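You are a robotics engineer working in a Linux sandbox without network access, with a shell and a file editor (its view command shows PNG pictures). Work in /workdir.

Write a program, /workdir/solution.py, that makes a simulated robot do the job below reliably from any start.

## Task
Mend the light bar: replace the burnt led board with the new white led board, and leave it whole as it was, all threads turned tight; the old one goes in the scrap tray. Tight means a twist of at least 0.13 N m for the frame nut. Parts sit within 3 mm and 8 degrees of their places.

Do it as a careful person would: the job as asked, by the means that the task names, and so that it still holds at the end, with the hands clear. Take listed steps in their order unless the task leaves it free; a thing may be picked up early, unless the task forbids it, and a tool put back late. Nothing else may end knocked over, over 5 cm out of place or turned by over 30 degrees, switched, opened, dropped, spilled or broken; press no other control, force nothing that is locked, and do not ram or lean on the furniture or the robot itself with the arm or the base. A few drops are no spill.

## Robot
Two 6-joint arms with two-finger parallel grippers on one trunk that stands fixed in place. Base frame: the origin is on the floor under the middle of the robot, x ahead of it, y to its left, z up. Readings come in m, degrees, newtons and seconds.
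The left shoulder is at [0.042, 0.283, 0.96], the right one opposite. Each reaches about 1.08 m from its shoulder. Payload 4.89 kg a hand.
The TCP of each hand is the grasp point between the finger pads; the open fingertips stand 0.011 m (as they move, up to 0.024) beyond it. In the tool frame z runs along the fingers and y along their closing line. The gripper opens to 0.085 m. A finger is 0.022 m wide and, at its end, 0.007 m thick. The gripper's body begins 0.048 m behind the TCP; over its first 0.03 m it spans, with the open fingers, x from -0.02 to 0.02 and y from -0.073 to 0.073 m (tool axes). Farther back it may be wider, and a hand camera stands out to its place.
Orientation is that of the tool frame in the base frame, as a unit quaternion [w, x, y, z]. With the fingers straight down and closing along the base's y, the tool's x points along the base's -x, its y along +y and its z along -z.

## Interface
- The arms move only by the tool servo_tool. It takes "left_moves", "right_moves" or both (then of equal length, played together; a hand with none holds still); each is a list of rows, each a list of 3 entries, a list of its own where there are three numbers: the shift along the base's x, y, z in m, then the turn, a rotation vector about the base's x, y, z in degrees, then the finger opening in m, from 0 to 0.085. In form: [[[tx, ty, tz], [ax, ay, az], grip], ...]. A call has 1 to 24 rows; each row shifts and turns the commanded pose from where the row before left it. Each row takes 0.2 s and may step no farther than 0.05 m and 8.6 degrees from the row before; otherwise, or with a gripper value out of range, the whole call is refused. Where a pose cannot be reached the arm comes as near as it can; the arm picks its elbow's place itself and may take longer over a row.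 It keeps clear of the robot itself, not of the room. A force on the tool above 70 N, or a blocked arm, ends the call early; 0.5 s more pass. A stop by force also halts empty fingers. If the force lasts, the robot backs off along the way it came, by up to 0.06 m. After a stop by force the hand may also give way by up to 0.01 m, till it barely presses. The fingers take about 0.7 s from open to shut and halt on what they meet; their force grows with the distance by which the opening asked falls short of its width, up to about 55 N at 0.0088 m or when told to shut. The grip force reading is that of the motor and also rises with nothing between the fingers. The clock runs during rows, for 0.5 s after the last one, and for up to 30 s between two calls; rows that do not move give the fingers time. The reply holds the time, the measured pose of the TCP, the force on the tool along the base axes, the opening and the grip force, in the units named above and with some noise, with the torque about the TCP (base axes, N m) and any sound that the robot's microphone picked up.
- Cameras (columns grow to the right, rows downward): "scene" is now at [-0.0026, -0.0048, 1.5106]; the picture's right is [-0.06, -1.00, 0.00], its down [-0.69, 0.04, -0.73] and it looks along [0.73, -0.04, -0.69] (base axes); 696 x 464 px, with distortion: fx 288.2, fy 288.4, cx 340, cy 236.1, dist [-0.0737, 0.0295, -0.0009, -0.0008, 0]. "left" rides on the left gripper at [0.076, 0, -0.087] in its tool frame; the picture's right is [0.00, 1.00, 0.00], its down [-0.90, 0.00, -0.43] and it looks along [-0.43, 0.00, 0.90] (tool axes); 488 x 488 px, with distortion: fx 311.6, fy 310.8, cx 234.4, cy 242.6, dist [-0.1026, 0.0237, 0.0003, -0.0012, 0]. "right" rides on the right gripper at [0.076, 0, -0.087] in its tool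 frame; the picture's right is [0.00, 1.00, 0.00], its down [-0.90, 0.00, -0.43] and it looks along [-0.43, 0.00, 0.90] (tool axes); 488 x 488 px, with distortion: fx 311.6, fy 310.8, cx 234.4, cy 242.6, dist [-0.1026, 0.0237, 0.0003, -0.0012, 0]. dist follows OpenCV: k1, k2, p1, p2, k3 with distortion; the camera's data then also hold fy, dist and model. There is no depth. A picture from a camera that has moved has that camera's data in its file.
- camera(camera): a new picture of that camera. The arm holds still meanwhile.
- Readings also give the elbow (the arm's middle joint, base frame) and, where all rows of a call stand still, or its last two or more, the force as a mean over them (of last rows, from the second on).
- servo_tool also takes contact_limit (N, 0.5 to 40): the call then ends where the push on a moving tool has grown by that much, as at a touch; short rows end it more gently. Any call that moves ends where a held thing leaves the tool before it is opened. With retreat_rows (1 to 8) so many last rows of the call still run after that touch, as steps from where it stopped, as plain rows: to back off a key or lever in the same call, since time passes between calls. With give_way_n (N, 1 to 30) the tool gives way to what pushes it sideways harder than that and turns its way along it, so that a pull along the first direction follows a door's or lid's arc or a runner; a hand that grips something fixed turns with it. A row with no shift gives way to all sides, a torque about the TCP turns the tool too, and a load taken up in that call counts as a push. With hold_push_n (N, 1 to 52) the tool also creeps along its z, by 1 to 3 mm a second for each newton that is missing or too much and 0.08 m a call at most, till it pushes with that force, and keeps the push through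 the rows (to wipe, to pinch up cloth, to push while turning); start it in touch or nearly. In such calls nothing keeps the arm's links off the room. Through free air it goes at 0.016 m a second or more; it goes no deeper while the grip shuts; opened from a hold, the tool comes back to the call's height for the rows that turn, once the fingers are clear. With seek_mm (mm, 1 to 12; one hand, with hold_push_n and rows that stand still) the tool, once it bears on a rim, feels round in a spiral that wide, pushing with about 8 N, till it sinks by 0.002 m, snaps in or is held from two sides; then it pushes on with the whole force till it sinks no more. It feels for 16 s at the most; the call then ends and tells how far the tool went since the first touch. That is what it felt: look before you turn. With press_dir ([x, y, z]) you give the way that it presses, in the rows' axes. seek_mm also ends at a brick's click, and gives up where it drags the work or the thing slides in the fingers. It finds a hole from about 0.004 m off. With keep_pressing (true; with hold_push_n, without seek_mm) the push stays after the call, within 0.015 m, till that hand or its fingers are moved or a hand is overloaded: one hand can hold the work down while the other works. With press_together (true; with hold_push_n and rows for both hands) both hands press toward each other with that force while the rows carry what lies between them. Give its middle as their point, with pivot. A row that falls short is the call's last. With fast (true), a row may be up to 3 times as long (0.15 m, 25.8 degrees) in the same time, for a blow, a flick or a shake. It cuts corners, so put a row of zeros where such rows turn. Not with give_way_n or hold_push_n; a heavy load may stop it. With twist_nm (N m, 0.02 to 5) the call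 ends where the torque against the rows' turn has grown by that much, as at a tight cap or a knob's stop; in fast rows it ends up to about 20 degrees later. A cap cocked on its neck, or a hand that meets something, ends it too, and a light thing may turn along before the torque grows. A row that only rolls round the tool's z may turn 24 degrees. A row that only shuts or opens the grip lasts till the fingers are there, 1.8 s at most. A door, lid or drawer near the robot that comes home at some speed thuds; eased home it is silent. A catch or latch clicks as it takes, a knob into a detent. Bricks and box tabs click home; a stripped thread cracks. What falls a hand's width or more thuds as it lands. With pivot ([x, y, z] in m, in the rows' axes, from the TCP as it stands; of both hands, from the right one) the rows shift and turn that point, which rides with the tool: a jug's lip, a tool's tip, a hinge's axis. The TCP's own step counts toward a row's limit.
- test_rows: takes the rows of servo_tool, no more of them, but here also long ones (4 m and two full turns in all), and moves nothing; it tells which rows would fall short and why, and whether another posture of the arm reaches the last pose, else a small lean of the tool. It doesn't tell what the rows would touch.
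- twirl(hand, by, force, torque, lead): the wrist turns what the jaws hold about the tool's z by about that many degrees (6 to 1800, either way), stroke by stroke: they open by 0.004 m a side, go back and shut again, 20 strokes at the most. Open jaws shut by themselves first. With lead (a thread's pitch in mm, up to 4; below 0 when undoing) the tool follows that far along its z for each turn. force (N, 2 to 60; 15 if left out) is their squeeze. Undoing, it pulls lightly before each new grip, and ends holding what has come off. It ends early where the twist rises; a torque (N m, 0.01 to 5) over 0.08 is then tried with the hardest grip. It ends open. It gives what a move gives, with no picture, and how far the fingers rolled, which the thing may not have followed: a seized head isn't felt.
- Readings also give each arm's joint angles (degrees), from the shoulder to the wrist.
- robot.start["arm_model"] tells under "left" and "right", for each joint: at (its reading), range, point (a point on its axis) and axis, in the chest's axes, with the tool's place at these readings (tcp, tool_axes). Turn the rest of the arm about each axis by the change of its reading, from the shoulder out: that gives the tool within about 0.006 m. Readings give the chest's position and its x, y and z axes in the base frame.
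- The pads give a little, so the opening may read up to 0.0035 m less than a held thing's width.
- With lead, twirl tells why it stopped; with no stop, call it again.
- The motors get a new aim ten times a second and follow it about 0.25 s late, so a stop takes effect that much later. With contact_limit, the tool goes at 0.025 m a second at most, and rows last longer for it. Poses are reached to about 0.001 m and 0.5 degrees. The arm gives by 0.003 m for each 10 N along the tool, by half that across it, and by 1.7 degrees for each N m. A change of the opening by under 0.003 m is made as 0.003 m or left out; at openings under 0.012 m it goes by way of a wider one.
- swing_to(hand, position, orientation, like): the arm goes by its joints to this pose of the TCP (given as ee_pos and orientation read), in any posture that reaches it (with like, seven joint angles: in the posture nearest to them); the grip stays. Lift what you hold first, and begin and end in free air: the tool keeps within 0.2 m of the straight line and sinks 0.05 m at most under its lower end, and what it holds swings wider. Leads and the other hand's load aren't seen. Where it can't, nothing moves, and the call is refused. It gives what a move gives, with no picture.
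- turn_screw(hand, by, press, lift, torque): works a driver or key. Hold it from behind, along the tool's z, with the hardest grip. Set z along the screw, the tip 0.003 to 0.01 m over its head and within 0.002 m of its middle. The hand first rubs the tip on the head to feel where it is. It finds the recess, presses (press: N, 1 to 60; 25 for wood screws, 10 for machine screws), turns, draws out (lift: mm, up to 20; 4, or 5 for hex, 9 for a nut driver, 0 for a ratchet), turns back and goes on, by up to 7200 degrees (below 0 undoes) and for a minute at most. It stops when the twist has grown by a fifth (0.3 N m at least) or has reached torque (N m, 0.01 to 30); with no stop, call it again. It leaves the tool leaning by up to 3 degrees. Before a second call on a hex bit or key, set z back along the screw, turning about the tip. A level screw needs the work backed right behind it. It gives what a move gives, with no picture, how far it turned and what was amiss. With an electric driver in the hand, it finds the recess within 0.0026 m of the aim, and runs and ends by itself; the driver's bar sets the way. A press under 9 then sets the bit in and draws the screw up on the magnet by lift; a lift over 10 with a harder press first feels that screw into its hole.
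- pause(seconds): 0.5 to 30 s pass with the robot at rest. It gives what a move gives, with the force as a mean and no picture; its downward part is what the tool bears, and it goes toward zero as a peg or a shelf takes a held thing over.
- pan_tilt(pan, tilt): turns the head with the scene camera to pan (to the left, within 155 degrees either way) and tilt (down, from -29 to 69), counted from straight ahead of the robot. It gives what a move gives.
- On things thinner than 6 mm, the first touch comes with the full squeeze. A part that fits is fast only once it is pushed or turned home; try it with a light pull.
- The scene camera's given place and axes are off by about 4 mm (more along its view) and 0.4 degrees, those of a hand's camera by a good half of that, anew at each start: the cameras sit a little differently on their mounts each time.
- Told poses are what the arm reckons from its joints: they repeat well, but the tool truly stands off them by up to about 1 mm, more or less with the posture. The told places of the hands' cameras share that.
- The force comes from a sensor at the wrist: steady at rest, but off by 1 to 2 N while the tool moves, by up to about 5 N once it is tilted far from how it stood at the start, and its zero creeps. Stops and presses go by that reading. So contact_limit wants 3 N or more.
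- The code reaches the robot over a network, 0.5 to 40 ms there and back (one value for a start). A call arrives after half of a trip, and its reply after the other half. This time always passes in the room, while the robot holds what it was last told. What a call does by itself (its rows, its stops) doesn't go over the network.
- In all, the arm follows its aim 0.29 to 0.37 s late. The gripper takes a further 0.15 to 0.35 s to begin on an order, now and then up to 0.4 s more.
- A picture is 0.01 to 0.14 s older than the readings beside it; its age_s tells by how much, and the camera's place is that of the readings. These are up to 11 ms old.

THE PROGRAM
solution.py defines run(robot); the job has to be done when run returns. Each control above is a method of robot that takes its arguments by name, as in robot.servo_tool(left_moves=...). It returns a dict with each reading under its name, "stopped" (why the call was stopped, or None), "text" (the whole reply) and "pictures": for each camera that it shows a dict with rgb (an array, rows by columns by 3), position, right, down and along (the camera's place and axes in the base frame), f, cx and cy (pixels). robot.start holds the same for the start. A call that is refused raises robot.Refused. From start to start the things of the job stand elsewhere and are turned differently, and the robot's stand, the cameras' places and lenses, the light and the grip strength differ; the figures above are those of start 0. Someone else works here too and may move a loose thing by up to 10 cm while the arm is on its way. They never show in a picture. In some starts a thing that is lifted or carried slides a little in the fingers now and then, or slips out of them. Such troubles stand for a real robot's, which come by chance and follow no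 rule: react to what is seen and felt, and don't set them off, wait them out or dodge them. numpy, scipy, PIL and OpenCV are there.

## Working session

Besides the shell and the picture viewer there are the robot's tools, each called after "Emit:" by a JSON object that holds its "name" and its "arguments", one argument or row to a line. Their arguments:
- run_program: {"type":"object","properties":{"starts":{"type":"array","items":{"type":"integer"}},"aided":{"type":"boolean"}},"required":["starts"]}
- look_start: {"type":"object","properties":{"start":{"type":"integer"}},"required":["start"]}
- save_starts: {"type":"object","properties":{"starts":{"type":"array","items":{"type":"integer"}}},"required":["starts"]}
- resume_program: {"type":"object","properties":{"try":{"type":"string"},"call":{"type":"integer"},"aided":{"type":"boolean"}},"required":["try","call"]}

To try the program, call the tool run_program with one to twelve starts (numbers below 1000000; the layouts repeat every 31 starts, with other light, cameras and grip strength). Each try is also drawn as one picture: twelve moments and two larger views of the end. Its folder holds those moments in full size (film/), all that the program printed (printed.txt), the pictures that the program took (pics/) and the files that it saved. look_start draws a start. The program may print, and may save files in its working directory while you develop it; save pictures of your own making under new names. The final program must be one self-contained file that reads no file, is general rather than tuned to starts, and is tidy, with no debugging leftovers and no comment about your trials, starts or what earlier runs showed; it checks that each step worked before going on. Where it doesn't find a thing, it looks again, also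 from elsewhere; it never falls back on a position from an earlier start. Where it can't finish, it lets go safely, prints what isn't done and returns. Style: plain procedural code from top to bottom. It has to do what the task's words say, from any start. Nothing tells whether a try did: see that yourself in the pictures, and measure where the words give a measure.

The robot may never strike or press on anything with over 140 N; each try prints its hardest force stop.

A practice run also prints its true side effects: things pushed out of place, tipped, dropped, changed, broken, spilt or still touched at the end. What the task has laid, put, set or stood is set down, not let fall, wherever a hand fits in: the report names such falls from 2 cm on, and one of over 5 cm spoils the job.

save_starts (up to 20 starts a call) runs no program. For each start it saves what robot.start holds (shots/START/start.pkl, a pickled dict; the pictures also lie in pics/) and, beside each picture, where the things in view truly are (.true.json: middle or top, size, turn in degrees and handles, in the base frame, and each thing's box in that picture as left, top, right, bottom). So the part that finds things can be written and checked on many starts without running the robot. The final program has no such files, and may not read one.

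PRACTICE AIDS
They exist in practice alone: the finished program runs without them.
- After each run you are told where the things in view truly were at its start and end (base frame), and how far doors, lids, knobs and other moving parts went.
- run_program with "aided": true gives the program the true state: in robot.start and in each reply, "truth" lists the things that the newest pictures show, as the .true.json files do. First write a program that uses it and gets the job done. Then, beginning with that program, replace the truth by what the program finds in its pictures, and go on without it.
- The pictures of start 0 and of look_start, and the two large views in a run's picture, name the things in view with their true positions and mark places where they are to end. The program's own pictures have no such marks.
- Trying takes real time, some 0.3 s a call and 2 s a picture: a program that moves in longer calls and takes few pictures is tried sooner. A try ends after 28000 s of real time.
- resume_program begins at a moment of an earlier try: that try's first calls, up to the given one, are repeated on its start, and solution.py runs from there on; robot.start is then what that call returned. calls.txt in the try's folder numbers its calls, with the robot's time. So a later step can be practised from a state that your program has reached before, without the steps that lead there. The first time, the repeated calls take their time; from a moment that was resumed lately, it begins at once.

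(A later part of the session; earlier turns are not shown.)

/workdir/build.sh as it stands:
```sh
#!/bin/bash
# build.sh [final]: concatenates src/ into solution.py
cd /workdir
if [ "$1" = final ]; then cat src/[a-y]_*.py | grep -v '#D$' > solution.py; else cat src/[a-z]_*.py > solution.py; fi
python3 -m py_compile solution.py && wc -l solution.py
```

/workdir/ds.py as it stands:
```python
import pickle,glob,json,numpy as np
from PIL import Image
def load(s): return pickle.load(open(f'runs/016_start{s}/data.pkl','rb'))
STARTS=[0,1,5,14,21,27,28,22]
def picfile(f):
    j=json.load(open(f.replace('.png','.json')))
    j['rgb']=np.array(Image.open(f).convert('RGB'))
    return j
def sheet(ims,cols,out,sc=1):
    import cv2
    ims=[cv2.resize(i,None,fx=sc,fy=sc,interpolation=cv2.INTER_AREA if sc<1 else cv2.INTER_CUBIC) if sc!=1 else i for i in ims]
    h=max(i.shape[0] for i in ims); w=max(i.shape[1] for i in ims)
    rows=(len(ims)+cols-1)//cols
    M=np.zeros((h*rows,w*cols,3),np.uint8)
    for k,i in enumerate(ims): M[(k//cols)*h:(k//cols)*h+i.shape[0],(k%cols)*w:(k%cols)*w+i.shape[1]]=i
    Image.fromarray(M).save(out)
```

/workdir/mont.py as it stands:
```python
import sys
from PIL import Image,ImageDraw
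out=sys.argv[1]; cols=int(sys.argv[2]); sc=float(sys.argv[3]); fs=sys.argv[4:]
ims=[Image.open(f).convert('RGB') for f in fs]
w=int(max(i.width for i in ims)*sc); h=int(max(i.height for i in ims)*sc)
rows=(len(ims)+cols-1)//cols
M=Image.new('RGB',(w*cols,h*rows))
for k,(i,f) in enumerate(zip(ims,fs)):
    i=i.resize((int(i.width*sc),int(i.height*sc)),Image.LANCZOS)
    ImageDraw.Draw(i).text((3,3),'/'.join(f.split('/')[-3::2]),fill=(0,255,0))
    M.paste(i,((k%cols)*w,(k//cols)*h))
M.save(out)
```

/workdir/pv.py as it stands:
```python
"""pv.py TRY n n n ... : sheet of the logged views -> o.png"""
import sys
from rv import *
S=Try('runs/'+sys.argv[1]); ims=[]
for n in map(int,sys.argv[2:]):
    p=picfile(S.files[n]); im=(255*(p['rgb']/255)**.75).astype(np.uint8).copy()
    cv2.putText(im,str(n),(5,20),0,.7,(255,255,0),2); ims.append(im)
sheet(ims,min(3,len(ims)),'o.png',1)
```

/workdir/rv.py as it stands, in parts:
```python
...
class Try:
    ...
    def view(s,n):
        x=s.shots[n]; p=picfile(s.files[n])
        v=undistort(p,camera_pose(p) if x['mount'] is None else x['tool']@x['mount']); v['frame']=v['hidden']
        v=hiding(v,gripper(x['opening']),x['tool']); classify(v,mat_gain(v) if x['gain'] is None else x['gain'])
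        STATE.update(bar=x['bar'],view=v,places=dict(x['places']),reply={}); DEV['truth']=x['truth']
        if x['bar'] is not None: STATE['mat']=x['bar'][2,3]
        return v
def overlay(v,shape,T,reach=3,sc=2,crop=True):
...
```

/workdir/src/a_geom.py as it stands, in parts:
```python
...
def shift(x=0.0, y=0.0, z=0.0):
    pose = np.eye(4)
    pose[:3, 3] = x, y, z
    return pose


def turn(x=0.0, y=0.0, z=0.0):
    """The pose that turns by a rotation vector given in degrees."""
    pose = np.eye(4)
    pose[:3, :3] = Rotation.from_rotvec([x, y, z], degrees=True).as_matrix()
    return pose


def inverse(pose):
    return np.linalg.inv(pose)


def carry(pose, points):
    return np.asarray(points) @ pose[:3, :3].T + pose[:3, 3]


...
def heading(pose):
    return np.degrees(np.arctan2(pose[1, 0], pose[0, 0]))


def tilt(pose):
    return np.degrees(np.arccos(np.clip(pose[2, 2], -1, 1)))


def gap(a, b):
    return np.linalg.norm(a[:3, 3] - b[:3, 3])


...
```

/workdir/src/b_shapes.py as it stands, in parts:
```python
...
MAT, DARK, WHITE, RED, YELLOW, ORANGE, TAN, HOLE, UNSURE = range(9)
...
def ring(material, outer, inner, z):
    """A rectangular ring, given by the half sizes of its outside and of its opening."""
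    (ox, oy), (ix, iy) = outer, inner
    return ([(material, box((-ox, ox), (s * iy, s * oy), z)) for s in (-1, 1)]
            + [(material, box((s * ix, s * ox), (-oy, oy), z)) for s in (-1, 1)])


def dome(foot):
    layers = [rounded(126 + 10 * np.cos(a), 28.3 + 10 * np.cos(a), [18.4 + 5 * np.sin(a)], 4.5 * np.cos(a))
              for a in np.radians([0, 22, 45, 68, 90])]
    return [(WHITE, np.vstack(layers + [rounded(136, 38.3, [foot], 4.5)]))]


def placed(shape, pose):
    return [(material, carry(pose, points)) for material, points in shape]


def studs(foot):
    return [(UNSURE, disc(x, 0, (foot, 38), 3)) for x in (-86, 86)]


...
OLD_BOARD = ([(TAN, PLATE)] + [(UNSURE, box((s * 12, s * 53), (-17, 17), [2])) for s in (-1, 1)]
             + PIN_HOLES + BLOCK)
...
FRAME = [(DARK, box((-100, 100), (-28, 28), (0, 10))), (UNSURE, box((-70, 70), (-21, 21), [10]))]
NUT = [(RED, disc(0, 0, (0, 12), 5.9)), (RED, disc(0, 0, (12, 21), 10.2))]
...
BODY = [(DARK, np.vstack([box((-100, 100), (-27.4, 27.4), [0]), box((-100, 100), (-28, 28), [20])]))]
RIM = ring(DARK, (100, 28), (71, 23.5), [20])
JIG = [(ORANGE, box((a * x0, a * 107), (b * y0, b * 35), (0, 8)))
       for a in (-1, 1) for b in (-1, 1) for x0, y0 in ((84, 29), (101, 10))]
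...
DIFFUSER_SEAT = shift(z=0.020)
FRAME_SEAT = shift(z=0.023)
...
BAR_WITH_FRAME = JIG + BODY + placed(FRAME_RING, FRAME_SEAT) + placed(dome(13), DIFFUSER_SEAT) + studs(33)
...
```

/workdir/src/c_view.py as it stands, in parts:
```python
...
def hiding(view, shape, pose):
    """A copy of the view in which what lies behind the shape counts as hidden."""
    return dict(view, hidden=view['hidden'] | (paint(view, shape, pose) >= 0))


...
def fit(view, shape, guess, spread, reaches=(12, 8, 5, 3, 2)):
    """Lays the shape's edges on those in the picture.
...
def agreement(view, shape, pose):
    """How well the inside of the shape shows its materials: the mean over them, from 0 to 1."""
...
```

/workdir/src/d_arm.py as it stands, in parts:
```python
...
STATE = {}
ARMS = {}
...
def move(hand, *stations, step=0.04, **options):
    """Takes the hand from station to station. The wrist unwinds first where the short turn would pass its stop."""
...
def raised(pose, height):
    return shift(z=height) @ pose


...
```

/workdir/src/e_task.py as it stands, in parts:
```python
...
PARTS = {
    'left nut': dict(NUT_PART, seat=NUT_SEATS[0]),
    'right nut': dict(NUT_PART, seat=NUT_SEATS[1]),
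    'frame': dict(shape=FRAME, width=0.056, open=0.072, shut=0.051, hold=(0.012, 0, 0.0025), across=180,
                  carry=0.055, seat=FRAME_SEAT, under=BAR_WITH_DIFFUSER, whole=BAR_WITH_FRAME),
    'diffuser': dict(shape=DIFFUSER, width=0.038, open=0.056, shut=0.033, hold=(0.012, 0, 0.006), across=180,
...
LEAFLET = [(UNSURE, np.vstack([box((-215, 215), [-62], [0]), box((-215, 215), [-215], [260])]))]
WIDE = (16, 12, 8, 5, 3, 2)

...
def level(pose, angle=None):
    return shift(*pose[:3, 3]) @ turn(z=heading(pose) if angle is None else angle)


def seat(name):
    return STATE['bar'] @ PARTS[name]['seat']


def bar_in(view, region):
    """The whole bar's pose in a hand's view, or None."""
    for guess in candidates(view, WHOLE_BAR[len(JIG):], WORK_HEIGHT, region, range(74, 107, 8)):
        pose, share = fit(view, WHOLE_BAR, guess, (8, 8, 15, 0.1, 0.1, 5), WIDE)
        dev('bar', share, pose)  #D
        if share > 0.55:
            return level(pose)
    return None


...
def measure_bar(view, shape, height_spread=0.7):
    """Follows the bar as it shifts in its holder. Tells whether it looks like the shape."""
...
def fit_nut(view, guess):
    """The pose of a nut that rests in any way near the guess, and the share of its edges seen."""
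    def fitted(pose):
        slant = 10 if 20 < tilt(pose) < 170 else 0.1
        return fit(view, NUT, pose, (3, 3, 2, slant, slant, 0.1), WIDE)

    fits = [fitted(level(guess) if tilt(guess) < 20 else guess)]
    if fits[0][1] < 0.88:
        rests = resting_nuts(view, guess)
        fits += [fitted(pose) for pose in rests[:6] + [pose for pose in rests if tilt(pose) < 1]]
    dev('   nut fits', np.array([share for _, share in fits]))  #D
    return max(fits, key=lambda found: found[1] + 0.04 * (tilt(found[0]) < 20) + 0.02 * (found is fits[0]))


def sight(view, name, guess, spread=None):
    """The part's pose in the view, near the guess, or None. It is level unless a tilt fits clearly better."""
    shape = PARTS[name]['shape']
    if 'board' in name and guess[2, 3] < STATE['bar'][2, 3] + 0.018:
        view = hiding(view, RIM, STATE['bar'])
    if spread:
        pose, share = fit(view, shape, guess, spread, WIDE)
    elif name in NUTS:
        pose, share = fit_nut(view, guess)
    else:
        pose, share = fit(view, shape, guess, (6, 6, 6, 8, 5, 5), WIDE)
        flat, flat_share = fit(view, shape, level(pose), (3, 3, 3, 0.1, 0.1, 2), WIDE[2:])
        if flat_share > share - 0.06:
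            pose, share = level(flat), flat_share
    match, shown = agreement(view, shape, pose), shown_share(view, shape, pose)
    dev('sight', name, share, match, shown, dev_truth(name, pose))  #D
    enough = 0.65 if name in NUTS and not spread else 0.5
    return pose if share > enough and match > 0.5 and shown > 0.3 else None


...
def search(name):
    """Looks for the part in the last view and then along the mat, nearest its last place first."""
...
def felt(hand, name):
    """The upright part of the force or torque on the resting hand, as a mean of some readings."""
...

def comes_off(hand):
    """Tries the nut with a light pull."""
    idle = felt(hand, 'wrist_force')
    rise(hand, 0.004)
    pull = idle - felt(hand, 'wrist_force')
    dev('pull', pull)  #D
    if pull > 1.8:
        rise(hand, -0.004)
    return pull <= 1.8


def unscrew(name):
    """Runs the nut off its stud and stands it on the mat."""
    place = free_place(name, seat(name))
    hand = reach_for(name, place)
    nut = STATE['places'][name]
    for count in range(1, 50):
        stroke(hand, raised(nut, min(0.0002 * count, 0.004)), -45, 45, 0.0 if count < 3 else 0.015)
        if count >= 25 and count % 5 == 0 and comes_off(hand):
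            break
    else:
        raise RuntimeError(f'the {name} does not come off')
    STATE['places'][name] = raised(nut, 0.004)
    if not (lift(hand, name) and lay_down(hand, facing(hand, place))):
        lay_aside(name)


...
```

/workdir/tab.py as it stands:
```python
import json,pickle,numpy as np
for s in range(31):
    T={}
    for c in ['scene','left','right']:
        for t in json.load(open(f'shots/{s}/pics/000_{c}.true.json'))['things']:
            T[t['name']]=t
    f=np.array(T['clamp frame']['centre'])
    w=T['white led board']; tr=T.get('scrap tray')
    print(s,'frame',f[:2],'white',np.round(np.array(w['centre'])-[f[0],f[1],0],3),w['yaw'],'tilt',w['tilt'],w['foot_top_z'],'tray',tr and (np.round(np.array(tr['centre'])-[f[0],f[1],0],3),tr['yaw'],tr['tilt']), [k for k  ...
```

```bash
cd /workdir && python3 - <<'EOF'
from rv import *
ims=[]
for d,n in (('023_start73',274),('023_start69',273)):
    S=Try('runs/'+d); v=S.view(n); x=S.shots[n]
    v=hiding(v,NUT,x['tool']@inverse(x['grip']))
    measure_bar(v,BAR_WITH_FRAME); ims.append(overlay(v,BAR_WITH_FRAME,STATE['bar'],crop=False)[200:900])
for d,n in (('023_start87',174),('023_start88',174)):
    S=Try('runs/'+d); v=S.view(n)
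    p=sight(v,'burnt board',seat('burnt board')); v=hiding(v,RIM,STATE['bar']); ims.append(overlay(v,OLD_BOARD,p if p is not None else seat('burnt board'),crop=False)[200:900])
sheet(ims,2,'o.png',0.75)
EOF
for s in 81 83 66; do sed -n '/===== unscrew left/,$p' runs/023_start$s/log.txt | grep '      \. ' | sed -n '5,14p' | awk '{for(i=1;i<=NF;i++){if($i=="op")o=$(i+1); if($i=="Tz")t=$(i+1)}; printf "%s:%s/%s ",$1,o,t}'; echo; done; sed -n '/^#34[0-6] /p' runs/023_start83/log.txt | cut -c1-210
```

```text
measure bar 0.45 0.92 [0.8691 0.0895 0.7599 h89.9 t0.0] err [0.08 -0.46 -0.08] dyaw -0.1 tilt 0
measure bar 0.45 0.92 [0.8690 0.0895 0.7600 h89.9 t0.0] err [0.05 -0.52 -0.05] dyaw -0.1 tilt 0
measure bar 0.59 0.93 [0.8699 0.1397 0.7597 h89.8 t0.0] err [-0.10 0.72 -0.33] dyaw -0.2 tilt 0
sight burnt board 0.51 0.78 0.94 [0.9194 0.1894 0.7651 h90.2 t0.0] err [-0.62 -0.64 -1.38] dyaw 0.2 tilt 0
sight burnt board 0.51 0.81 0.95 [0.9204 0.1899 0.7654 h90.0 t0.0] err [0.37 -0.12 -1.09] dyaw -0.0 tilt 0
#26:20.80/-0.03 #27:20.40/-0.01 #28:20.80/0.00 #29:19.90/-0.02 #30:20.80/-0.03 #31:19.90/-0.02 #32:20.80/-0.02 #33:19.90/-0.03 #34:20.80/0.00 #35:19.90/-0.01 
#24:20.40/-0.01 #25:20.80/-0.04 #26:20.40/0.00 #27:20.80/-0.03 #28:20.00/-0.01 #29:20.80/-0.02 #30:20.00/-0.02 #31:20.80/0.00 #32:20.00/-0.02 #33:20.80/-0.02 
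#24:20.60/-0.02 #25:19.90/-0.02 #26:20.60/-0.02 #27:19.90/0.01 #28:20.60/0.00 #29:19.90/0.01 #30:20.60/-0.02 #31:19.90/-0.01 #32:20.60/-0.01 #33:19.90/-0.01 
#341 996.7 sight right nut 0.97 0.98 0.93 [0.8205 -0.0478 0.8059 h-31.2 t0.2] err [0.53 0.17 -0.56] dyaw 7.8 tilt 1
#341 996.7    slid [0.05 -0.14 0.45 0.02 -0.05 0.00]
#341 996.7 measure bar 0.69 0.94 [0.8195 0.0378 0.7595 h90.2 t0.0] err [-0.50 -1.16 -0.54] dyaw 0.2 tilt 0
#342 998.9       . l 6  [819.50 -48.10 841.50] e [0.00 -0.10 0.00] op 20.80 F [-0.40 0.10 0.30] Tz 0.00 el 30.10  
#343 1000.1       . l 2 {'contact_limit': 3.5} [819.50 -48.10 836.20] e [0.00 -0.10 -0.10] op 20.80 F [-0.10 0.00 0.30] Tz 0.03 el 30.50  
#344 1001.5       . l 4 {'contact_limit': 3.5} [819.70 -47.40 833.60] e  op 20.40 F [-0.30 0.20 1.00] Tz 0.03 el 30.70 STOP stopped in row 4 (left hand): the force on the tool changed by as much as was asked; t
#344 1001.5 lowered 1.28 [-0.39 0.53 -1.28 -0.10 0.23 -0.78]
#345 1004.4       . l 11  [820.00 -46.90 833.40] e [0.10 0.90 0.30] op 20.40 F [-0.30 4.80 0.90] Tz 0.04 el 30.60  
#346 1009.4       . l 24 {'twist_nm': 0.08} [819.30 -47.20 833.30] e  op 20.80 F [-0.90 0.40 0.50] Tz -0.01 el 31.90 STOP stopped in row 15 (left hand): the torque grew by the amount asked; the commanded pose i
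#346 1009.4 strokes 1 0
```

View /workdir/o.png

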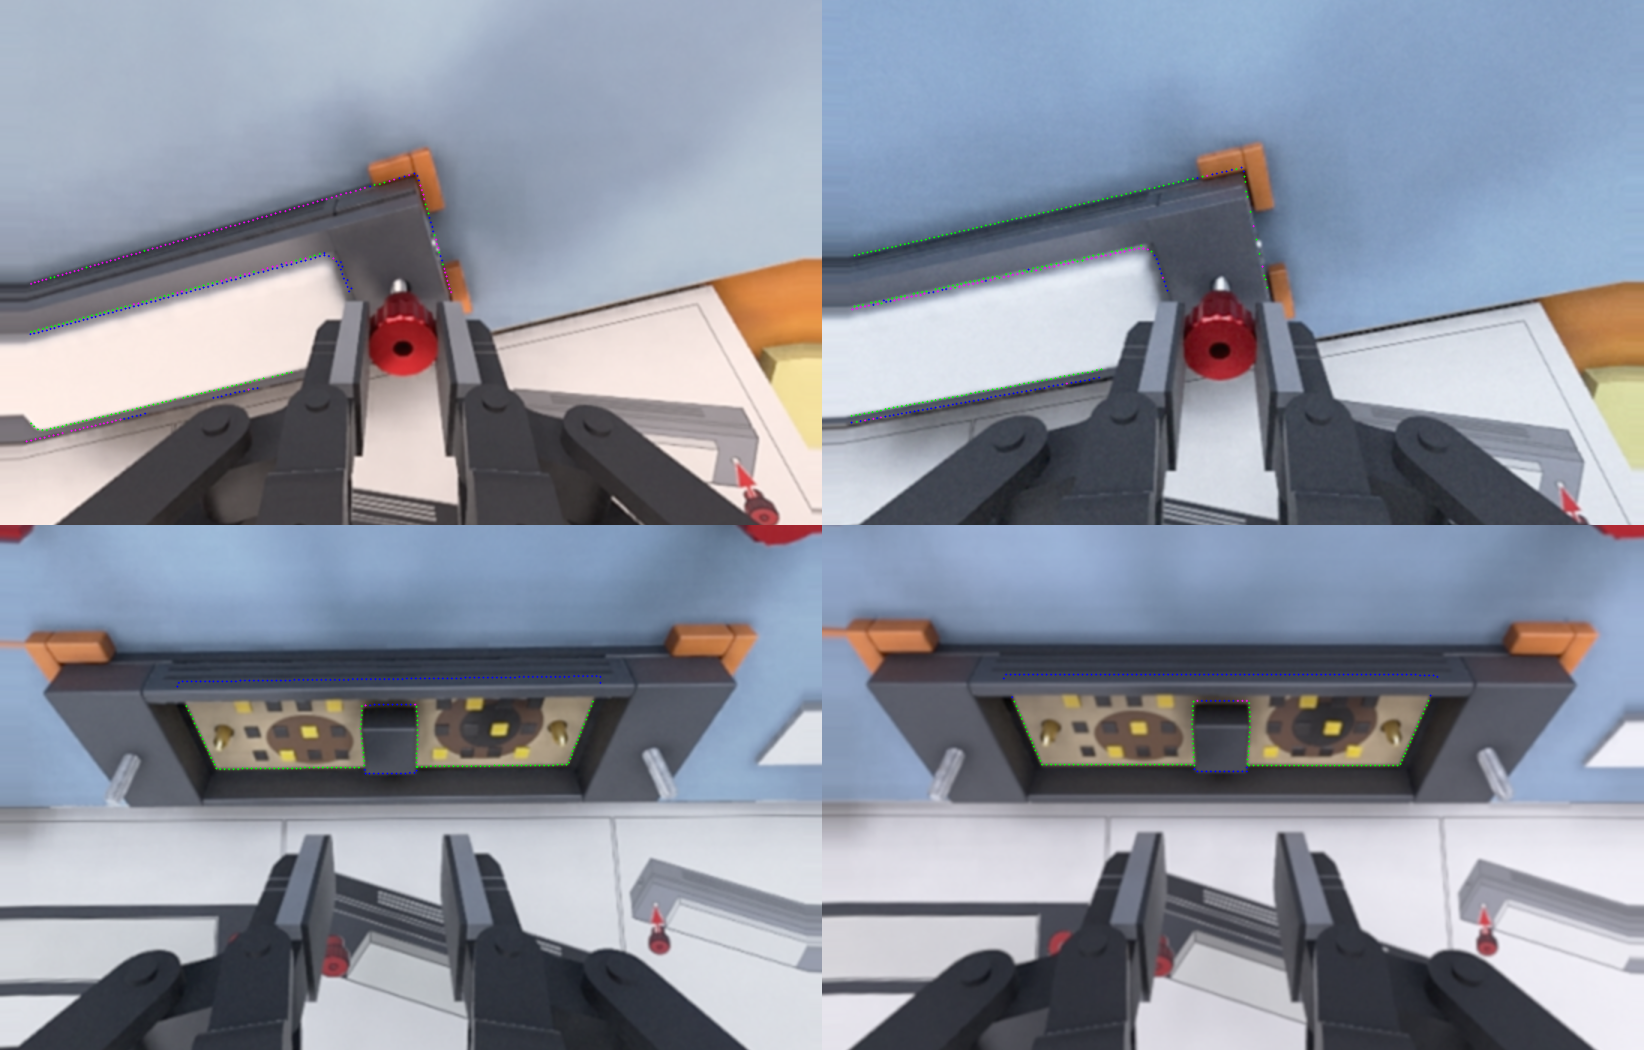

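```bash
cd /workdir && for s in 81 83; do sed -n '/===== unscrew left/,/pull/p' runs/023_start$s/log.txt | grep '      \. ' | sed -n '3,40p' | awk '{for(i=1;i<=NF;i++){if($i=="op")o=$(i+1); if($i=="Tz")t=$(i+1);if($i=="F")f=$(i+3)}; printf "%s/%s/%s ",o,t,f}' | sed 's/0\]//g'; echo; done; grep -B3 -A3 'search frame' runs/023_start79/log.txt | cut -c1-150; grep 'sight frame' runs/023_start79/log.txt | cut -c1-140 | sed -n '4,5p'; grep 'right nut' runs/023_start87/log.txt | grep sight | cut -c1-150 | sed -n '3,8p'; python3 pv.py 023_start87 $(grep 'sight right nut' runs/023_start87/log.txt | cut -d' ' -f1 | tr -d '#' | sed -n '4,5p' | uniq) 
```

```text
31.90/0.01/-0.1 31.90/0.00/0.1 20.80/-0.03/1.5 20.40/-0.01/0.0 20.80/0.00/2.5 19.90/-0.02/2.1 20.80/-0.03/2.4 19.90/-0.02/2.2 20.80/-0.02/-0.1 19.90/-0.03/0.0 20.80/0.00/0.6 19.90/-0.01/0.2 20.80/-0.02/0.2 19.90/-0.03/-0.1 20.80/-0.02/-0.4 19.90/-0.03/-0.3 20.80/-0.03/-0.3 19.90/-0.01/2.1 20.80/0.00/-0.2 19.90/-0.02/2.0 20.80/-0.02/2.4 19.90/-0.01/-0.3 20.80/-0.02/0.2 19.90/-0.02/-0.4 20.80/0.01/0.2 19.90/0.00/0.1 20.80/0.01/2.4 20.80/-0.01/-0.5 
32.00/0.03/0.0 20.80/-0.02/0.4 20.40/-0.01/3.3 20.80/-0.04/2.4 20.40/0.00/-0.1 20.80/-0.03/0.2 20.00/-0.01/0.0 20.80/-0.02/-0.2 20.00/-0.02/0.2 20.80/0.00/2.1 20.00/-0.02/-0.4 20.80/-0.02/-0.2 20.00/-0.03/2.6 20.80/-0.03/-0.1 20.00/0.00/-0.8 20.80/-0.02/2.6 20.00/-0.04/0.3 20.80/-0.03/0.6 20.00/-0.02/0.5 20.80/-0.05/2.6 20.00/0.00/0.4 20.80/-0.01/2.4 20.00/-0.02/0.1 20.80/0.00/0.3 20.00/0.00/0.0 20.80/0.00/2.4 20.80/0.00/-1.4 
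#237 646.6 measure bar 0.79 0.91 [0.8192 0.1882 0.7589 h90.1 t0.0] err [-0.75 -0.83 -1.08] dyaw 0.1 tilt 0
#238 649.7       . l 11  [723.80 441.10 826.70] e [0.10 -0.70 0.00] op 72.00 F [-0.50 -0.60 1.30] Tz 0.00 el 93.10  
#240 650.7 sight frame 0.00 0.00 1.00 [0.7237 0.4298 0.7592 h90.1 t0.0] err [-93.30 10.76 -0.78] dyaw -15.9 tilt 0
#240 650.7 search frame
#240 650.7 sight frame 0.97 0.78 0.74 [0.8162 0.4190 0.7590 h106.6 t0.0] err [-0.83 -0.04 -1.02] dyaw 0.6 tilt 0
#240 650.7 grasp frame left 0.00 76.03 66.30
#241 654.3       . l 8  [813.20 429.70 825.80] e [0.40 -0.80 -0.70] op 72.00 F [-0.80 -0.60 1.40] Tz 0.00 el 74.10  
#144 472.3 sight frame 0.77 0.89 1.00 [0.7237 0.4298 0.7592 h90.1 t0.0] err [-1.30 -0.24 -0.78] dyaw 0.1 tilt 0
#240 650.7 sight frame 0.00 0.00 1.00 [0.7237 0.4298 0.7592 h90.1 t0.0] err [-93.30 10.76 -0.78] dyaw -15.9 tilt 0
#115 432.8 sight right nut 1.00 0.99 0.94 [0.8418 0.1034 0.8050 h-22.2 t0.3] err [-0.14 -0.66 -0.53] dyaw 29.8 tilt 1
#122 442.6 sight right nut 1.00 0.99 1.00 [0.8413 0.1036 0.7589 h-22.2 t0.0] err [-0.70 -0.43 -0.57] dyaw 29.8 tilt 0
#317 916.2 sight right nut 1.00 0.99 1.00 [0.8414 0.1033 0.7591 h-22.1 t0.0] err [-0.55 -0.74 -0.44] dyaw 29.9 tilt 0
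#324 925.4 sight right nut 0.00 0.00 1.00 [0.8415 0.1031 0.7588 h-20.7 t0.0] err [37.48 -89.87 -0.73] dyaw -52.7 tilt 90
#324 925.4 sight right nut 0.76 0.98 1.00 [0.7979 0.2016 0.7697 h121.0 t90.5] err [-0.57 -0.30 -0.41] dyaw 89.0 tilt 90
#330 935.4 sight right nut 1.00 0.99 1.00 [0.7975 0.2014 0.7696 h121.8 t91.6] err [-0.93 -0.45 -0.74] dyaw 89.8 tilt 90
```

View /workdir/o.png

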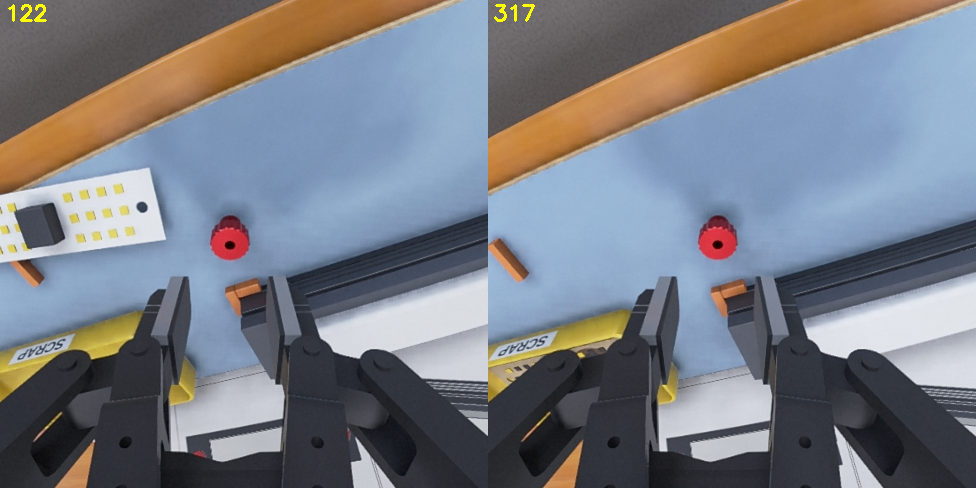

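```bash
cd /workdir && sed -n '/^#31[5-9] /p;/^#32[0-4] /p' runs/023_start87/log.txt | cut -c1-230; python3 - <<'EOF'
import pickle
S=pickle.load(open('/workdir/runs/023_start87/shots.pkl','rb'))
for n in (317,324):
    print(n,[(t['centre'],t['tilt']) for t in S[n]['truth'] if 'nut' in t['name']])
EOF
grep -h 'LOST' runs/023_start*/log.txt | head
```

```text
#315 915.2       . l 8  [839.30 104.20 841.90] e [0.30 -0.30 0.30] op 32.00 F [-1.50 0.50 -0.10] Tz 0.00 el 59.70  
#317 916.2    nut fits [1.00]
#317 916.2 sight right nut 1.00 0.99 1.00 [0.8414 0.1033 0.7591 h-22.1 t0.0] err [-0.55 -0.74 -0.44] dyaw 29.9 tilt 0
#318 917.5       . l 2  [839.00 104.00 827.40] e [-0.10 -0.20 0.60] op 32.00 F [-1.40 0.20 -0.60] Tz 0.02 el 60.20  
#319 919.8       . l 8 {'contact_limit': 5} [839.20 104.10 796.60] e [0.10 -0.10 -0.20] op 32.00 F [-1.40 0.20 -1.00] Tz -0.02 el 61.20  
#320 921.1       . l 1  [839.10 104.10 796.50] e [-0.00 -0.10 -0.30] op 14.00 F [-1.00 0.10 -1.00] Tz 0.00 el 61.20  
#320 921.1 LOST right nut
#321 922.4       . l 1  [839.10 104.10 796.60] e [-0.00 -0.10 -0.20] op 32.00 F [-0.90 0.20 -0.90] Tz 0.00 el 61.20  
#322 924.3       . l 6  [839.30 104.00 841.70] e [0.20 -0.20 -0.10] op 32.00 F [-0.90 0.10 -1.30] Tz 0.00 el 59.60  
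#324 925.4    nut fits [0.00]
#324 925.4 sight right nut 0.00 0.00 1.00 [0.8415 0.1031 0.7588 h-20.7 t0.0] err [37.48 -89.87 -0.73] dyaw -52.7 tilt 90
#324 925.4 search right nut
#324 925.4    nut fits [0.28 0.76 0.55 0.52 0.24 0.25 0.20 0.23 0.08]
#324 925.4 sight right nut 0.76 0.98 1.00 [0.7979 0.2016 0.7697 h121.0 t90.5] err [-0.57 -0.30 -0.41] dyaw 89.0 tilt 90
#324 925.4 NOTE stand up right nut 90.48 False
317 [([0.919, 0.277, 0.803], 0), ([0.842, 0.104, 0.77], 0)]
324 [([0.919, 0.277, 0.803], 0), ([0.804, 0.193, 0.77], 90)]
#395 1204.7 LOST right nut
#320 921.1 LOST right nut
```

```bash
cd /workdir && python3 - <<'EOF'
p='src/e_task.py'; s=open(p).read()
s=s.replace("""    return max(fits, key=lambda found: found[1] + 0.04 * (tilt(found[0]) < 20) + 0.02 * (found is fits[0]))
""","""    pose, share = max(fits, key=lambda found: found[1] + 0.04 * (tilt(found[0]) < 20) + 0.02 * (found is fits[0]))
    return pose @ turn(z=heading(inverse(pose) @ guess)), share
""")
s=s.replace("""    if 'board' in name and guess[2, 3] < STATE['bar'][2, 3] + 0.018:
        view = hiding(view, RIM, STATE['bar'])
""","""    if 'board' in name and gap(guess, seat(name)) < 0.012:
        view = hiding(view, AROUND_POCKET, STATE['bar'])
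""")
s=s.replace("""WIDE = (""","""AROUND_POCKET = ring(UNSURE, (140, 70), (71, 23.5), [20])
WIDE = (""")
old=s[s.index("def comes_off("):s.index("def unscrew(")]
s=s.replace(old,'''def comes_off(hand):
    """Tries the nut with a light pull."""
    start, idle = ARMS[hand]['aim'].copy(), felt(hand, 'wrist_force')
    for height in (0.0035, 0.0065):
        move(hand, raised(start, height))
        pull = idle - felt(hand, 'wrist_force')
        dev('pull', pull)  #D
        if pull > 1.8:
            move(hand, start)
            return False
    return True


''')
open(p,'w').write(s)
EOF
cat > t15.py <<'EOF'
"""re-runs every logged measure_bar / sight (non-nut) with the present code; prints share statistics"""
import sys,collections
from rv import *
import rv
LOG=[]
def dev(*a): LOG.append(a)
rv.dev=dev
from multiprocessing import Pool
def one(d):
    S=Try(d); out=[]; step=''; done=set()
    for l in open(d+'/log.txt'):
        w=l.split()
        if len(w)<4: continue
        if w[2]=='=====': step=' '.join(w[3:]); continue
        n=int(w[0][1:])
        if n not in S.files or (n,w[2]) in done: continue
        x=S.shots[n]
        if w[2]=='measure' and step:
            done.add((n,w[2])); v=S.view(n); name=step.split(' ',1)[1]
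            if x['held']: v=hiding(v,PARTS[x['held']]['shape'],x['tool']@inverse(x['grip']))
            after=(n,'sight') in done
            shape=BAR_WITH_FRAME if 'nut' in name else PARTS[name]['whole' if after else 'under']
            LOG.clear(); measure_bar(v,shape); a=LOG[-1]
            e=[float(z) for z in re.search(r'err \[(.*?)\]',a[3]).group(1).split()] if 'err' in a[3] else [np.nan]*3
            out.append((f"bar {name.split()[-1]} {'after' if after else 'before'}",a[1],a[2],np.hypot(*e[:2]),d[5:],n))
        if w[2]=='sight':
            done.add((n,w[2]))
            name=' '.join(w[3:5]) if w[4] in('nut','board') else w[3]
            m=re.search(r'\[(\S+) (\S+) (\S+) h(\S+) t(\S+)\] err \[(.*?)\]',l)
            if not m or 'nut' in name or x['held']==name or float(m.group(5))>1 or max(abs(float(z)) for z in m.group(6).split())>4: continue
            v=S.view(n)
            if x['held']: v=hiding(v,PARTS[x['held']]['shape'],x['tool']@inverse(x['grip']))
            g=shift(*map(float,m.groups()[:3]))@turn(z=float(m.group(4)))@shift(.001,-.001)
            LOG.clear(); sight(v,name,g); a=LOG[-1]
            e=[float(z) for z in re.search(r'err \[(.*?)\]',a[5]).group(1).split()]
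            out.append((name+(' seat' if name!='tray' and gap(g,seat(name))<.01 else ' off'),a[2],a[3],np.hypot(*e[:2]),d[5:],n))
    return out
if __name__=='__main__':
    R=sum(Pool(2).map(one,[d for a in sys.argv[1:] for d in sorted(glob.glob(f'runs/{a}_start*'))]),[])
    G=collections.defaultdict(list)
    for r in R: G[r[0]].append(r)
    for k,v in sorted(G.items()):
        a=np.array([r[1:4] for r in v]); w=v[int(np.argmin(a[:,0]))]
        print(f'{k:22s} n={len(v):3d} share',np.percentile(a[:,0],[0,10,50]),'match',np.percentile(a[:,1],[0,50]),'err',np.nanpercentile(a[:,2],[50,90,100]),w[4],w[5])
EOF
time python3 t15.py 023
```

```text
bar board after        n= 11 share [0.79 0.82 0.87] match [0.82 0.86] err [0.73 0.95 0.95] 023_start79 212
bar board before       n= 11 share [0.89 0.89 0.91] match [0.94 0.96] err [0.54 0.9  1.14] 023_start78 192
bar diffuser after     n= 11 share [0.79 0.79 0.85] match [0.9  0.91] err [0.94 1.4  1.41] 023_start88 242
bar diffuser before    n= 11 share [0.65 0.74 0.86] match [0.83 0.88] err [0.98 1.2  1.73] 023_start81 228
bar frame after        n= 11 share [0.87 0.88 0.92] match [0.93 0.96] err [0.93 1.2  1.29] 023_start83 277
bar frame before       n= 11 share [0.74 0.79 0.84] match [0.9  0.91] err [0.83 1.18 1.49] 023_start88 245
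bar nut after          n= 27 share [0.45 0.46 0.66] match [0.9  0.93] err [0.54 1.64 2.29] 023_start73 274
burnt board off        n=  3 share [0.94 0.94 0.94] match [0.9 0.9] err [0.63 1.21 1.35] 023_start81 202
burnt board seat       n= 10 share [0.82 0.83 0.89] match [0.84 0.88] err [0.84 1.01 1.08] 023_start88 174
diffuser off           n= 22 share [0.98 0.99 0.99] match [0.98 0.99] err [0.67 1.04 1.25] 023_start81 231
diffuser seat          n= 22 share [0.91 0.92 0.95] match [0.95 0.98] err [0.6  1.07 1.21] 023_start87 239
frame off              n= 22 share [0.74 0.75 0.8 ] match [0.79 0.89] err [0.61 0.98 1.32] 023_start79 243
frame seat             n= 22 share [0.87 0.88 0.92] match [0.85 0.91] err [0.5  1.03 1.37] 023_start81 141
tray off               n= 11 share [0.85 0.86 0.86] match [0.94 0.94] err [1.53 1.88 2.31] 023_start88 170
white board off        n=  3 share [0.92 0.93 0.99] match [0.82 0.93] err [0.65 0.82 0.86] 023_start69 194
white board seat       n= 11 share [0.88 0.89 0.9 ] match [0.84 0.88] err [0.58 0.78 1.15] 023_start87 217
real	0m23.226s
user	0m41.936s
sys	0m0.879s
```

```bash
cd /workdir && cat > t16.py <<'EOF'
from rv import *
import rv
LOG=[]
def dev(*a): LOG.append(a)
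rv.dev=dev
SOLID=JIG+BODY+placed(FRAME[:1],FRAME_SEAT)+placed(dome(13),DIFFUSER_SEAT)+studs(33)
rows=[]
for d in sorted(glob.glob('runs/023_start*'))+sorted(glob.glob('runs/020_start*')):
    S=Try(d); L=open(d+'/log.txt').read().split('\n'); step=''; seen=set()
    for i,l in enumerate(L):
        w=l.split()
        if len(w)<4: continue
        if w[2]=='=====': step=' '.join(w[3:])
        if w[2]=='measure' and 'screw_on' in step and step not in seen:
            seen.add(step); n=int(w[0][1:]); x=S.shots[n]; name=step.split(' ',1)[1]
            low=[float(k.split()[3]) for k in L[i:i+8] if ' lowered ' in k]
            r=[]
            for shape in (BAR_WITH_FRAME,SOLID):
                v=S.view(n); v=hiding(v,NUT,x['tool']@inverse(x['grip']))
                p,sh=fit(v,shape,STATE['bar'],(1.5,1.5,.7,.1,.1,.75),(6,4,3,2))
                h=[t for t in x['truth'] if 'housing' in t['name']][0]; nut=min((t for t in x['truth'] if 'nut' in t['name']),key=lambda t:np.linalg.norm(np.array(t['centre'])-x['tool'][:3,3]))
                stud=np.array(h['centre'][:2])+[0,.086 if 'left' in name else -.086]
                e=((p@PARTS[name]['seat'])[:2,3]-stud)-(carry(x['tool']@inverse(x['grip']),[0,0,.0105])[:2]-nut['centre'][:2])
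                r+=[sh,*e*1000]
            rows.append(r); print(d[5:],name[0],x['hand'][0],np.array(r),low[:1])
a=np.array(rows); print(a.mean(0),a.std(0))
EOF
python3 t16.py
```

```text
023_start66 l l [ 0.73 -0.29  0.04  0.71 -0.57  0.15] [1.15]
023_start66 r l [ 0.65  0.11 -0.9   0.6  -0.17 -0.89] [2.82]
023_start69 l l [ 0.59 -0.04  0.37  0.52 -0.22  0.23] [1.27]
023_start69 r l [ 0.71  0.59 -1.36  0.66  0.61 -1.37] [1.37]
023_start71 l l [ 0.72  0.08  0.38  0.75 -0.14  0.55] [1.37]
023_start71 r l [ 0.72 -0.91 -0.41  0.69 -0.94 -0.4 ] [1.64]
023_start72 l l [ 0.77 -0.56 -1.4   0.8  -0.67 -1.23] [0.97]
023_start72 r l [ 0.71 -0.13  0.86  0.78 -0.19  0.87] [-0.15]
023_start73 l l [ 0.45  0.22 -0.35  0.54  0.21 -0.36] []
023_start78 l l [ 0.59  0.01  0.22  0.56 -0.13  0.3 ] [1.02]
023_start78 r l [ 0.73 -0.74  0.17  0.72 -0.8   0.18] [1.04]
023_start79 l l [ 0.77  0.21 -0.26  0.72 -0.24 -0.11] [1.16]
023_start79 r l [ 0.84 -0.11 -1.08  0.81 -0.61 -1.12] [2.44]
023_start81 l l [ 0.55 -0.31  0.27  0.55 -0.27  0.22] [0.39]
023_start81 r l [ 0.88 -1.45 -0.17  0.83 -1.91 -0.12] [1.41]
023_start83 l l [ 0.64 -1.03 -0.49  0.56 -1.06 -0.5 ] [0.83]
023_start83 r l [ 0.69 -0.94 -1.28  0.74 -0.94 -1.28] [1.28]
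023_start87 l l [0.71 0.3  0.68 0.7  0.03 0.58] [1.77]
023_start87 r l [ 0.65 -0.06  0.2   0.67 -0.11  0.18] [0.99]
023_start88 l l [ 0.71  0.63 -0.96  0.73  0.17 -0.81] [2.03]
023_start88 r l [ 0.66  0.8  -0.62  0.61  0.47 -0.69] [3.07]
020_start1 l l [ 0.9   0.61 -1.35  0.87  0.12 -1.13] [1.45]
020_start24 l l [ 0.81  0.98 -0.49  0.76  0.68  0.22] [2.04]
[ 0.7  -0.09 -0.35  0.69 -0.29 -0.28] [0.1  0.61 0.67 0.1  0.58 0.66]
```

```bash
cd /workdir && python3 - <<'EOF'
p='src/e_task.py'; s=open(p).read()
s=s.replace("""        if share > 0.55:
            STATE['bar'] = level(pose)
            return True
    return False""","""        if share > 0.55 or (share > 0.35 and agreement(view, shape, pose) > 0.85):
            STATE['bar'] = level(pose)
            return True
    return False""")
open(p,'w').write(s)
EOF
./build.sh; ls runs | grep '^012'; ls runs/012_start12/pics runs/012_start43/pics 2>/dev/null | head -30; cat shots/12/pics/*scene*.true.json | python3 -c "
import json,sys
d=json.load(sys.stdin); d=d if isinstance(d,list) else d.get('things',d)
for t in d:
    if any(k in t['name'] for k in ('white','housing','leaflet','tray')): print(t)"
```

```text
1286 solution.py
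012_start12
012_start13
012_start43
runs/012_start12/pics:
000_left.json
000_left.png
000_right.json
000_right.png
000_scene.json
000_scene.png
002_right.json
002_right.png
004_right.json
004_right.png
007_right.json
007_right.png
009_right.json
009_right.png
012_right.json
012_right.png

runs/012_start43/pics:
000_left.json
000_left.png
000_right.json
000_right.png
000_scene.json
000_scene.png
002_right.json
002_right.png
004_right.json
004_right.png
007_right.json
{'name': 'white led board', 'centre': [0.904, -0.063, 0.803], 'size': [0.134, 0.04, 0.013], 'yaw': -111.0, 'tilt': 56, 'foot_top_z': [0.754, 0.852], 'box': [382, 233, 422, 242]}
```

```bash
cd /workdir && python3 mont.py o.png 3 1 runs/012_start12/pics/0{02,04,07,09,12}_right.png runs/012_start43/pics/007_right.png; python3 tab.py 2>/dev/null | cut -c1-150 | head -34; grep -h white runs/012_start43/printed.txt | head -3 | cut -c1-250
```

```text
0 frame [0.82 0.09] white [-0.103 -0.26   0.775] -90.0 tilt 0 [0.768, 0.781] tray (array([ 0.002, -0.255,  0.773]), -90.0, 0) []
1 frame [0.77 0.04] white [-0.111 -0.174  0.772] -71.0 tilt 4 [0.76, 0.783] tray (array([ 0.002, -0.255,  0.773]), -90.0, 0) []
2 frame [0.82 0.04] white [-0.103 -0.26   0.775] -90.0 tilt 0 [0.768, 0.781] tray (array([ 0.002, -0.255,  0.773]), -90.0, 0) []
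3 frame [0.92 0.19] white [-0.138 -0.151  0.767] 90.0 tilt 0 [0.76, 0.773] tray None []
4 frame [0.87 0.09] white [-0.1   -0.155  0.771] 64.0 tilt 3 [0.76, 0.782] tray (array([ 0.002, -0.255,  0.773]), -90.0, 0) []
5 frame [0.82 0.19] white [-0.105 -0.33   0.771] 87.0 tilt 7 [0.757, 0.786] tray (array([ 0.002, -0.255,  0.773]), -90.0, 0) []
6 frame [0.87 0.09] white [-0.021 -0.145  0.767] -4.0 tilt 0 [0.76, 0.773] tray (array([-0.016, -0.293,  0.773]), 85.0, 0) []
7 frame [0.87 0.14] white [-0.102 -0.237  0.775] 91.0 tilt 0 [0.768, 0.781] tray None []
8 frame [ 0.87 -0.01] white [-0.076 -0.2    0.772] 90.0 tilt 15 [0.76, 0.783] tray (array([ 0.002, -0.255,  0.773]), -90.0, 0) []
9 frame [0.82 0.09] white [-0.091 -0.302  0.775] 87.0 tilt 0 [0.768, 0.781] tray (array([ 0.002, -0.255,  0.773]), -90.0, 0) []
10 frame [0.82 0.04] white [-0.119 -0.173  0.771] 119.0 tilt 4 [0.76, 0.783] tray (array([ 0.002, -0.255,  0.773]), -90.0, 0) []
11 frame [0.87 0.09] white [-0.123 -0.358  0.768] 69.0 tilt 7 [0.753, 0.783] tray (array([ 0.002, -0.255,  0.773]), -90.0, 0) []
12 frame [0.87 0.09] white [ 0.034 -0.153  0.803] -111.0 tilt 56 [0.754, 0.852] tray None []
13 frame [0.92 0.14] white [-0.094 -0.328  0.772] 88.0 tilt 7 [0.757, 0.786] tray (array([-0.102, -0.125,  0.773]), 84.0, 0) []
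14 frame [0.82 0.09] white [-0.138 -0.209  0.769] 82.0 tilt 17 [0.754, 0.784] tray (array([ 0.002, -0.255,  0.773]), -90.0, 0) []
15 frame [0.87 0.04] white [-0.103 -0.337  0.771] -118.0 tilt 7 [0.756, 0.785] tray (array([ 0.002, -0.255,  0.773]), -90.0, 0) []
16 frame [0.82 0.09] white [-0.106 -0.204  0.773] 105.0 tilt 6 [0.76, 0.787] tray (array([ 0.002, -0.255,  0.773]), -90.0, 0) []
17 frame [0.82 0.19] white [-0.094 -0.207  0.774] 104.0 tilt 6 [0.76, 0.787] tray (array([ 0.002, -0.255,  0.773]), -90.0, 0) []
18 frame [0.82 0.14] white [-0.133 -0.151  0.767] 83.0 tilt 0 [0.76, 0.773] tray (array([ 0.002, -0.255,  0.773]), -90.0, 0) []
19 frame [0.82 0.04] white [-0.097 -0.35   0.769] -104.0 tilt 7 [0.754, 0.784] tray (array([ 0.002, -0.255,  0.773]), -90.0, 0) []
20 frame [0.82 0.04] white [-0.141 -0.226  0.767] 94.0 tilt 0 [0.76, 0.773] tray (array([-0.018, -0.273,  0.773]), -91.0, 0) []
21 frame [0.82 0.04] white [-0.128 -0.272  0.772] -107.0 tilt 17 [0.754, 0.79] tray (array([ 0.002, -0.255,  0.773]), -90.0, 0) []
22 frame [0.77 0.19] white [-0.136 -0.3    0.769] 89.0 tilt 17 [0.757, 0.782] tray (array([ 0.002, -0.255,  0.773]), -90.0, 0) []
23 frame [0.87 0.09] white [-0.093 -0.206  0.773] 104.0 tilt 6 [0.76, 0.787] tray None []
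24 frame [0.77 0.14] white [-0.132 -0.355  0.768] -89.0 tilt 7 [0.754, 0.783] tray (array([-0.009, -0.235,  0.773]), 93.0, 0) ['right spring contact',
25 frame [0.92 0.19] white [-0.124 -0.181  0.771] 77.0 tilt 14 [0.76, 0.782] tray (array([ 0.002, -0.255,  0.773]), -90.0, 0) []
26 frame [0.92 0.19] white [-0.11  -0.204  0.773] 88.0 tilt 6 [0.76, 0.787] tray None []
27 frame [0.87 0.04] white [-0.103 -0.26   0.775] -90.0 tilt 0 [0.768, 0.781] tray (array([-0.021, -0.226,  0.773]), -93.0, 0) []
28 frame [0.82 0.14] white [-0.113 -0.314  0.773] -73.0 tilt 7 [0.759, 0.788] tray (array([ 0.002, -0.255,  0.773]), -90.0, 0) []
29 frame [ 0.87 -0.01] white [-0.103 -0.26   0.775] -90.0 tilt 0 [0.768, 0.781] tray (array([ 0.002, -0.255,  0.773]), -90.0, 0) []
30 frame [ 0.87 -0.01] white [-0.103 -0.26   0.775] -90.0 tilt 0 [0.768, 0.781] tray (array([ 0.002, -0.255,  0.773]), -90.0, 0) []
{'name': 'white led board', 'centre': [0.904, -0.063, 0.803], 'size': [0.134, 0.04, 0.013], 'yaw': -111.0, 'tilt': 56, 'foot_top_z': [0.754, 0.852]}
     white led board [0.904, -0.063, 0.803] -111.0 56 [0.754, 0.852] [0.134, 0.04, 0.013]
     white led board [0.904, -0.063, 0.803] -111.0 56 [0.754, 0.852] [0.134, 0.04, 0.013]
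```

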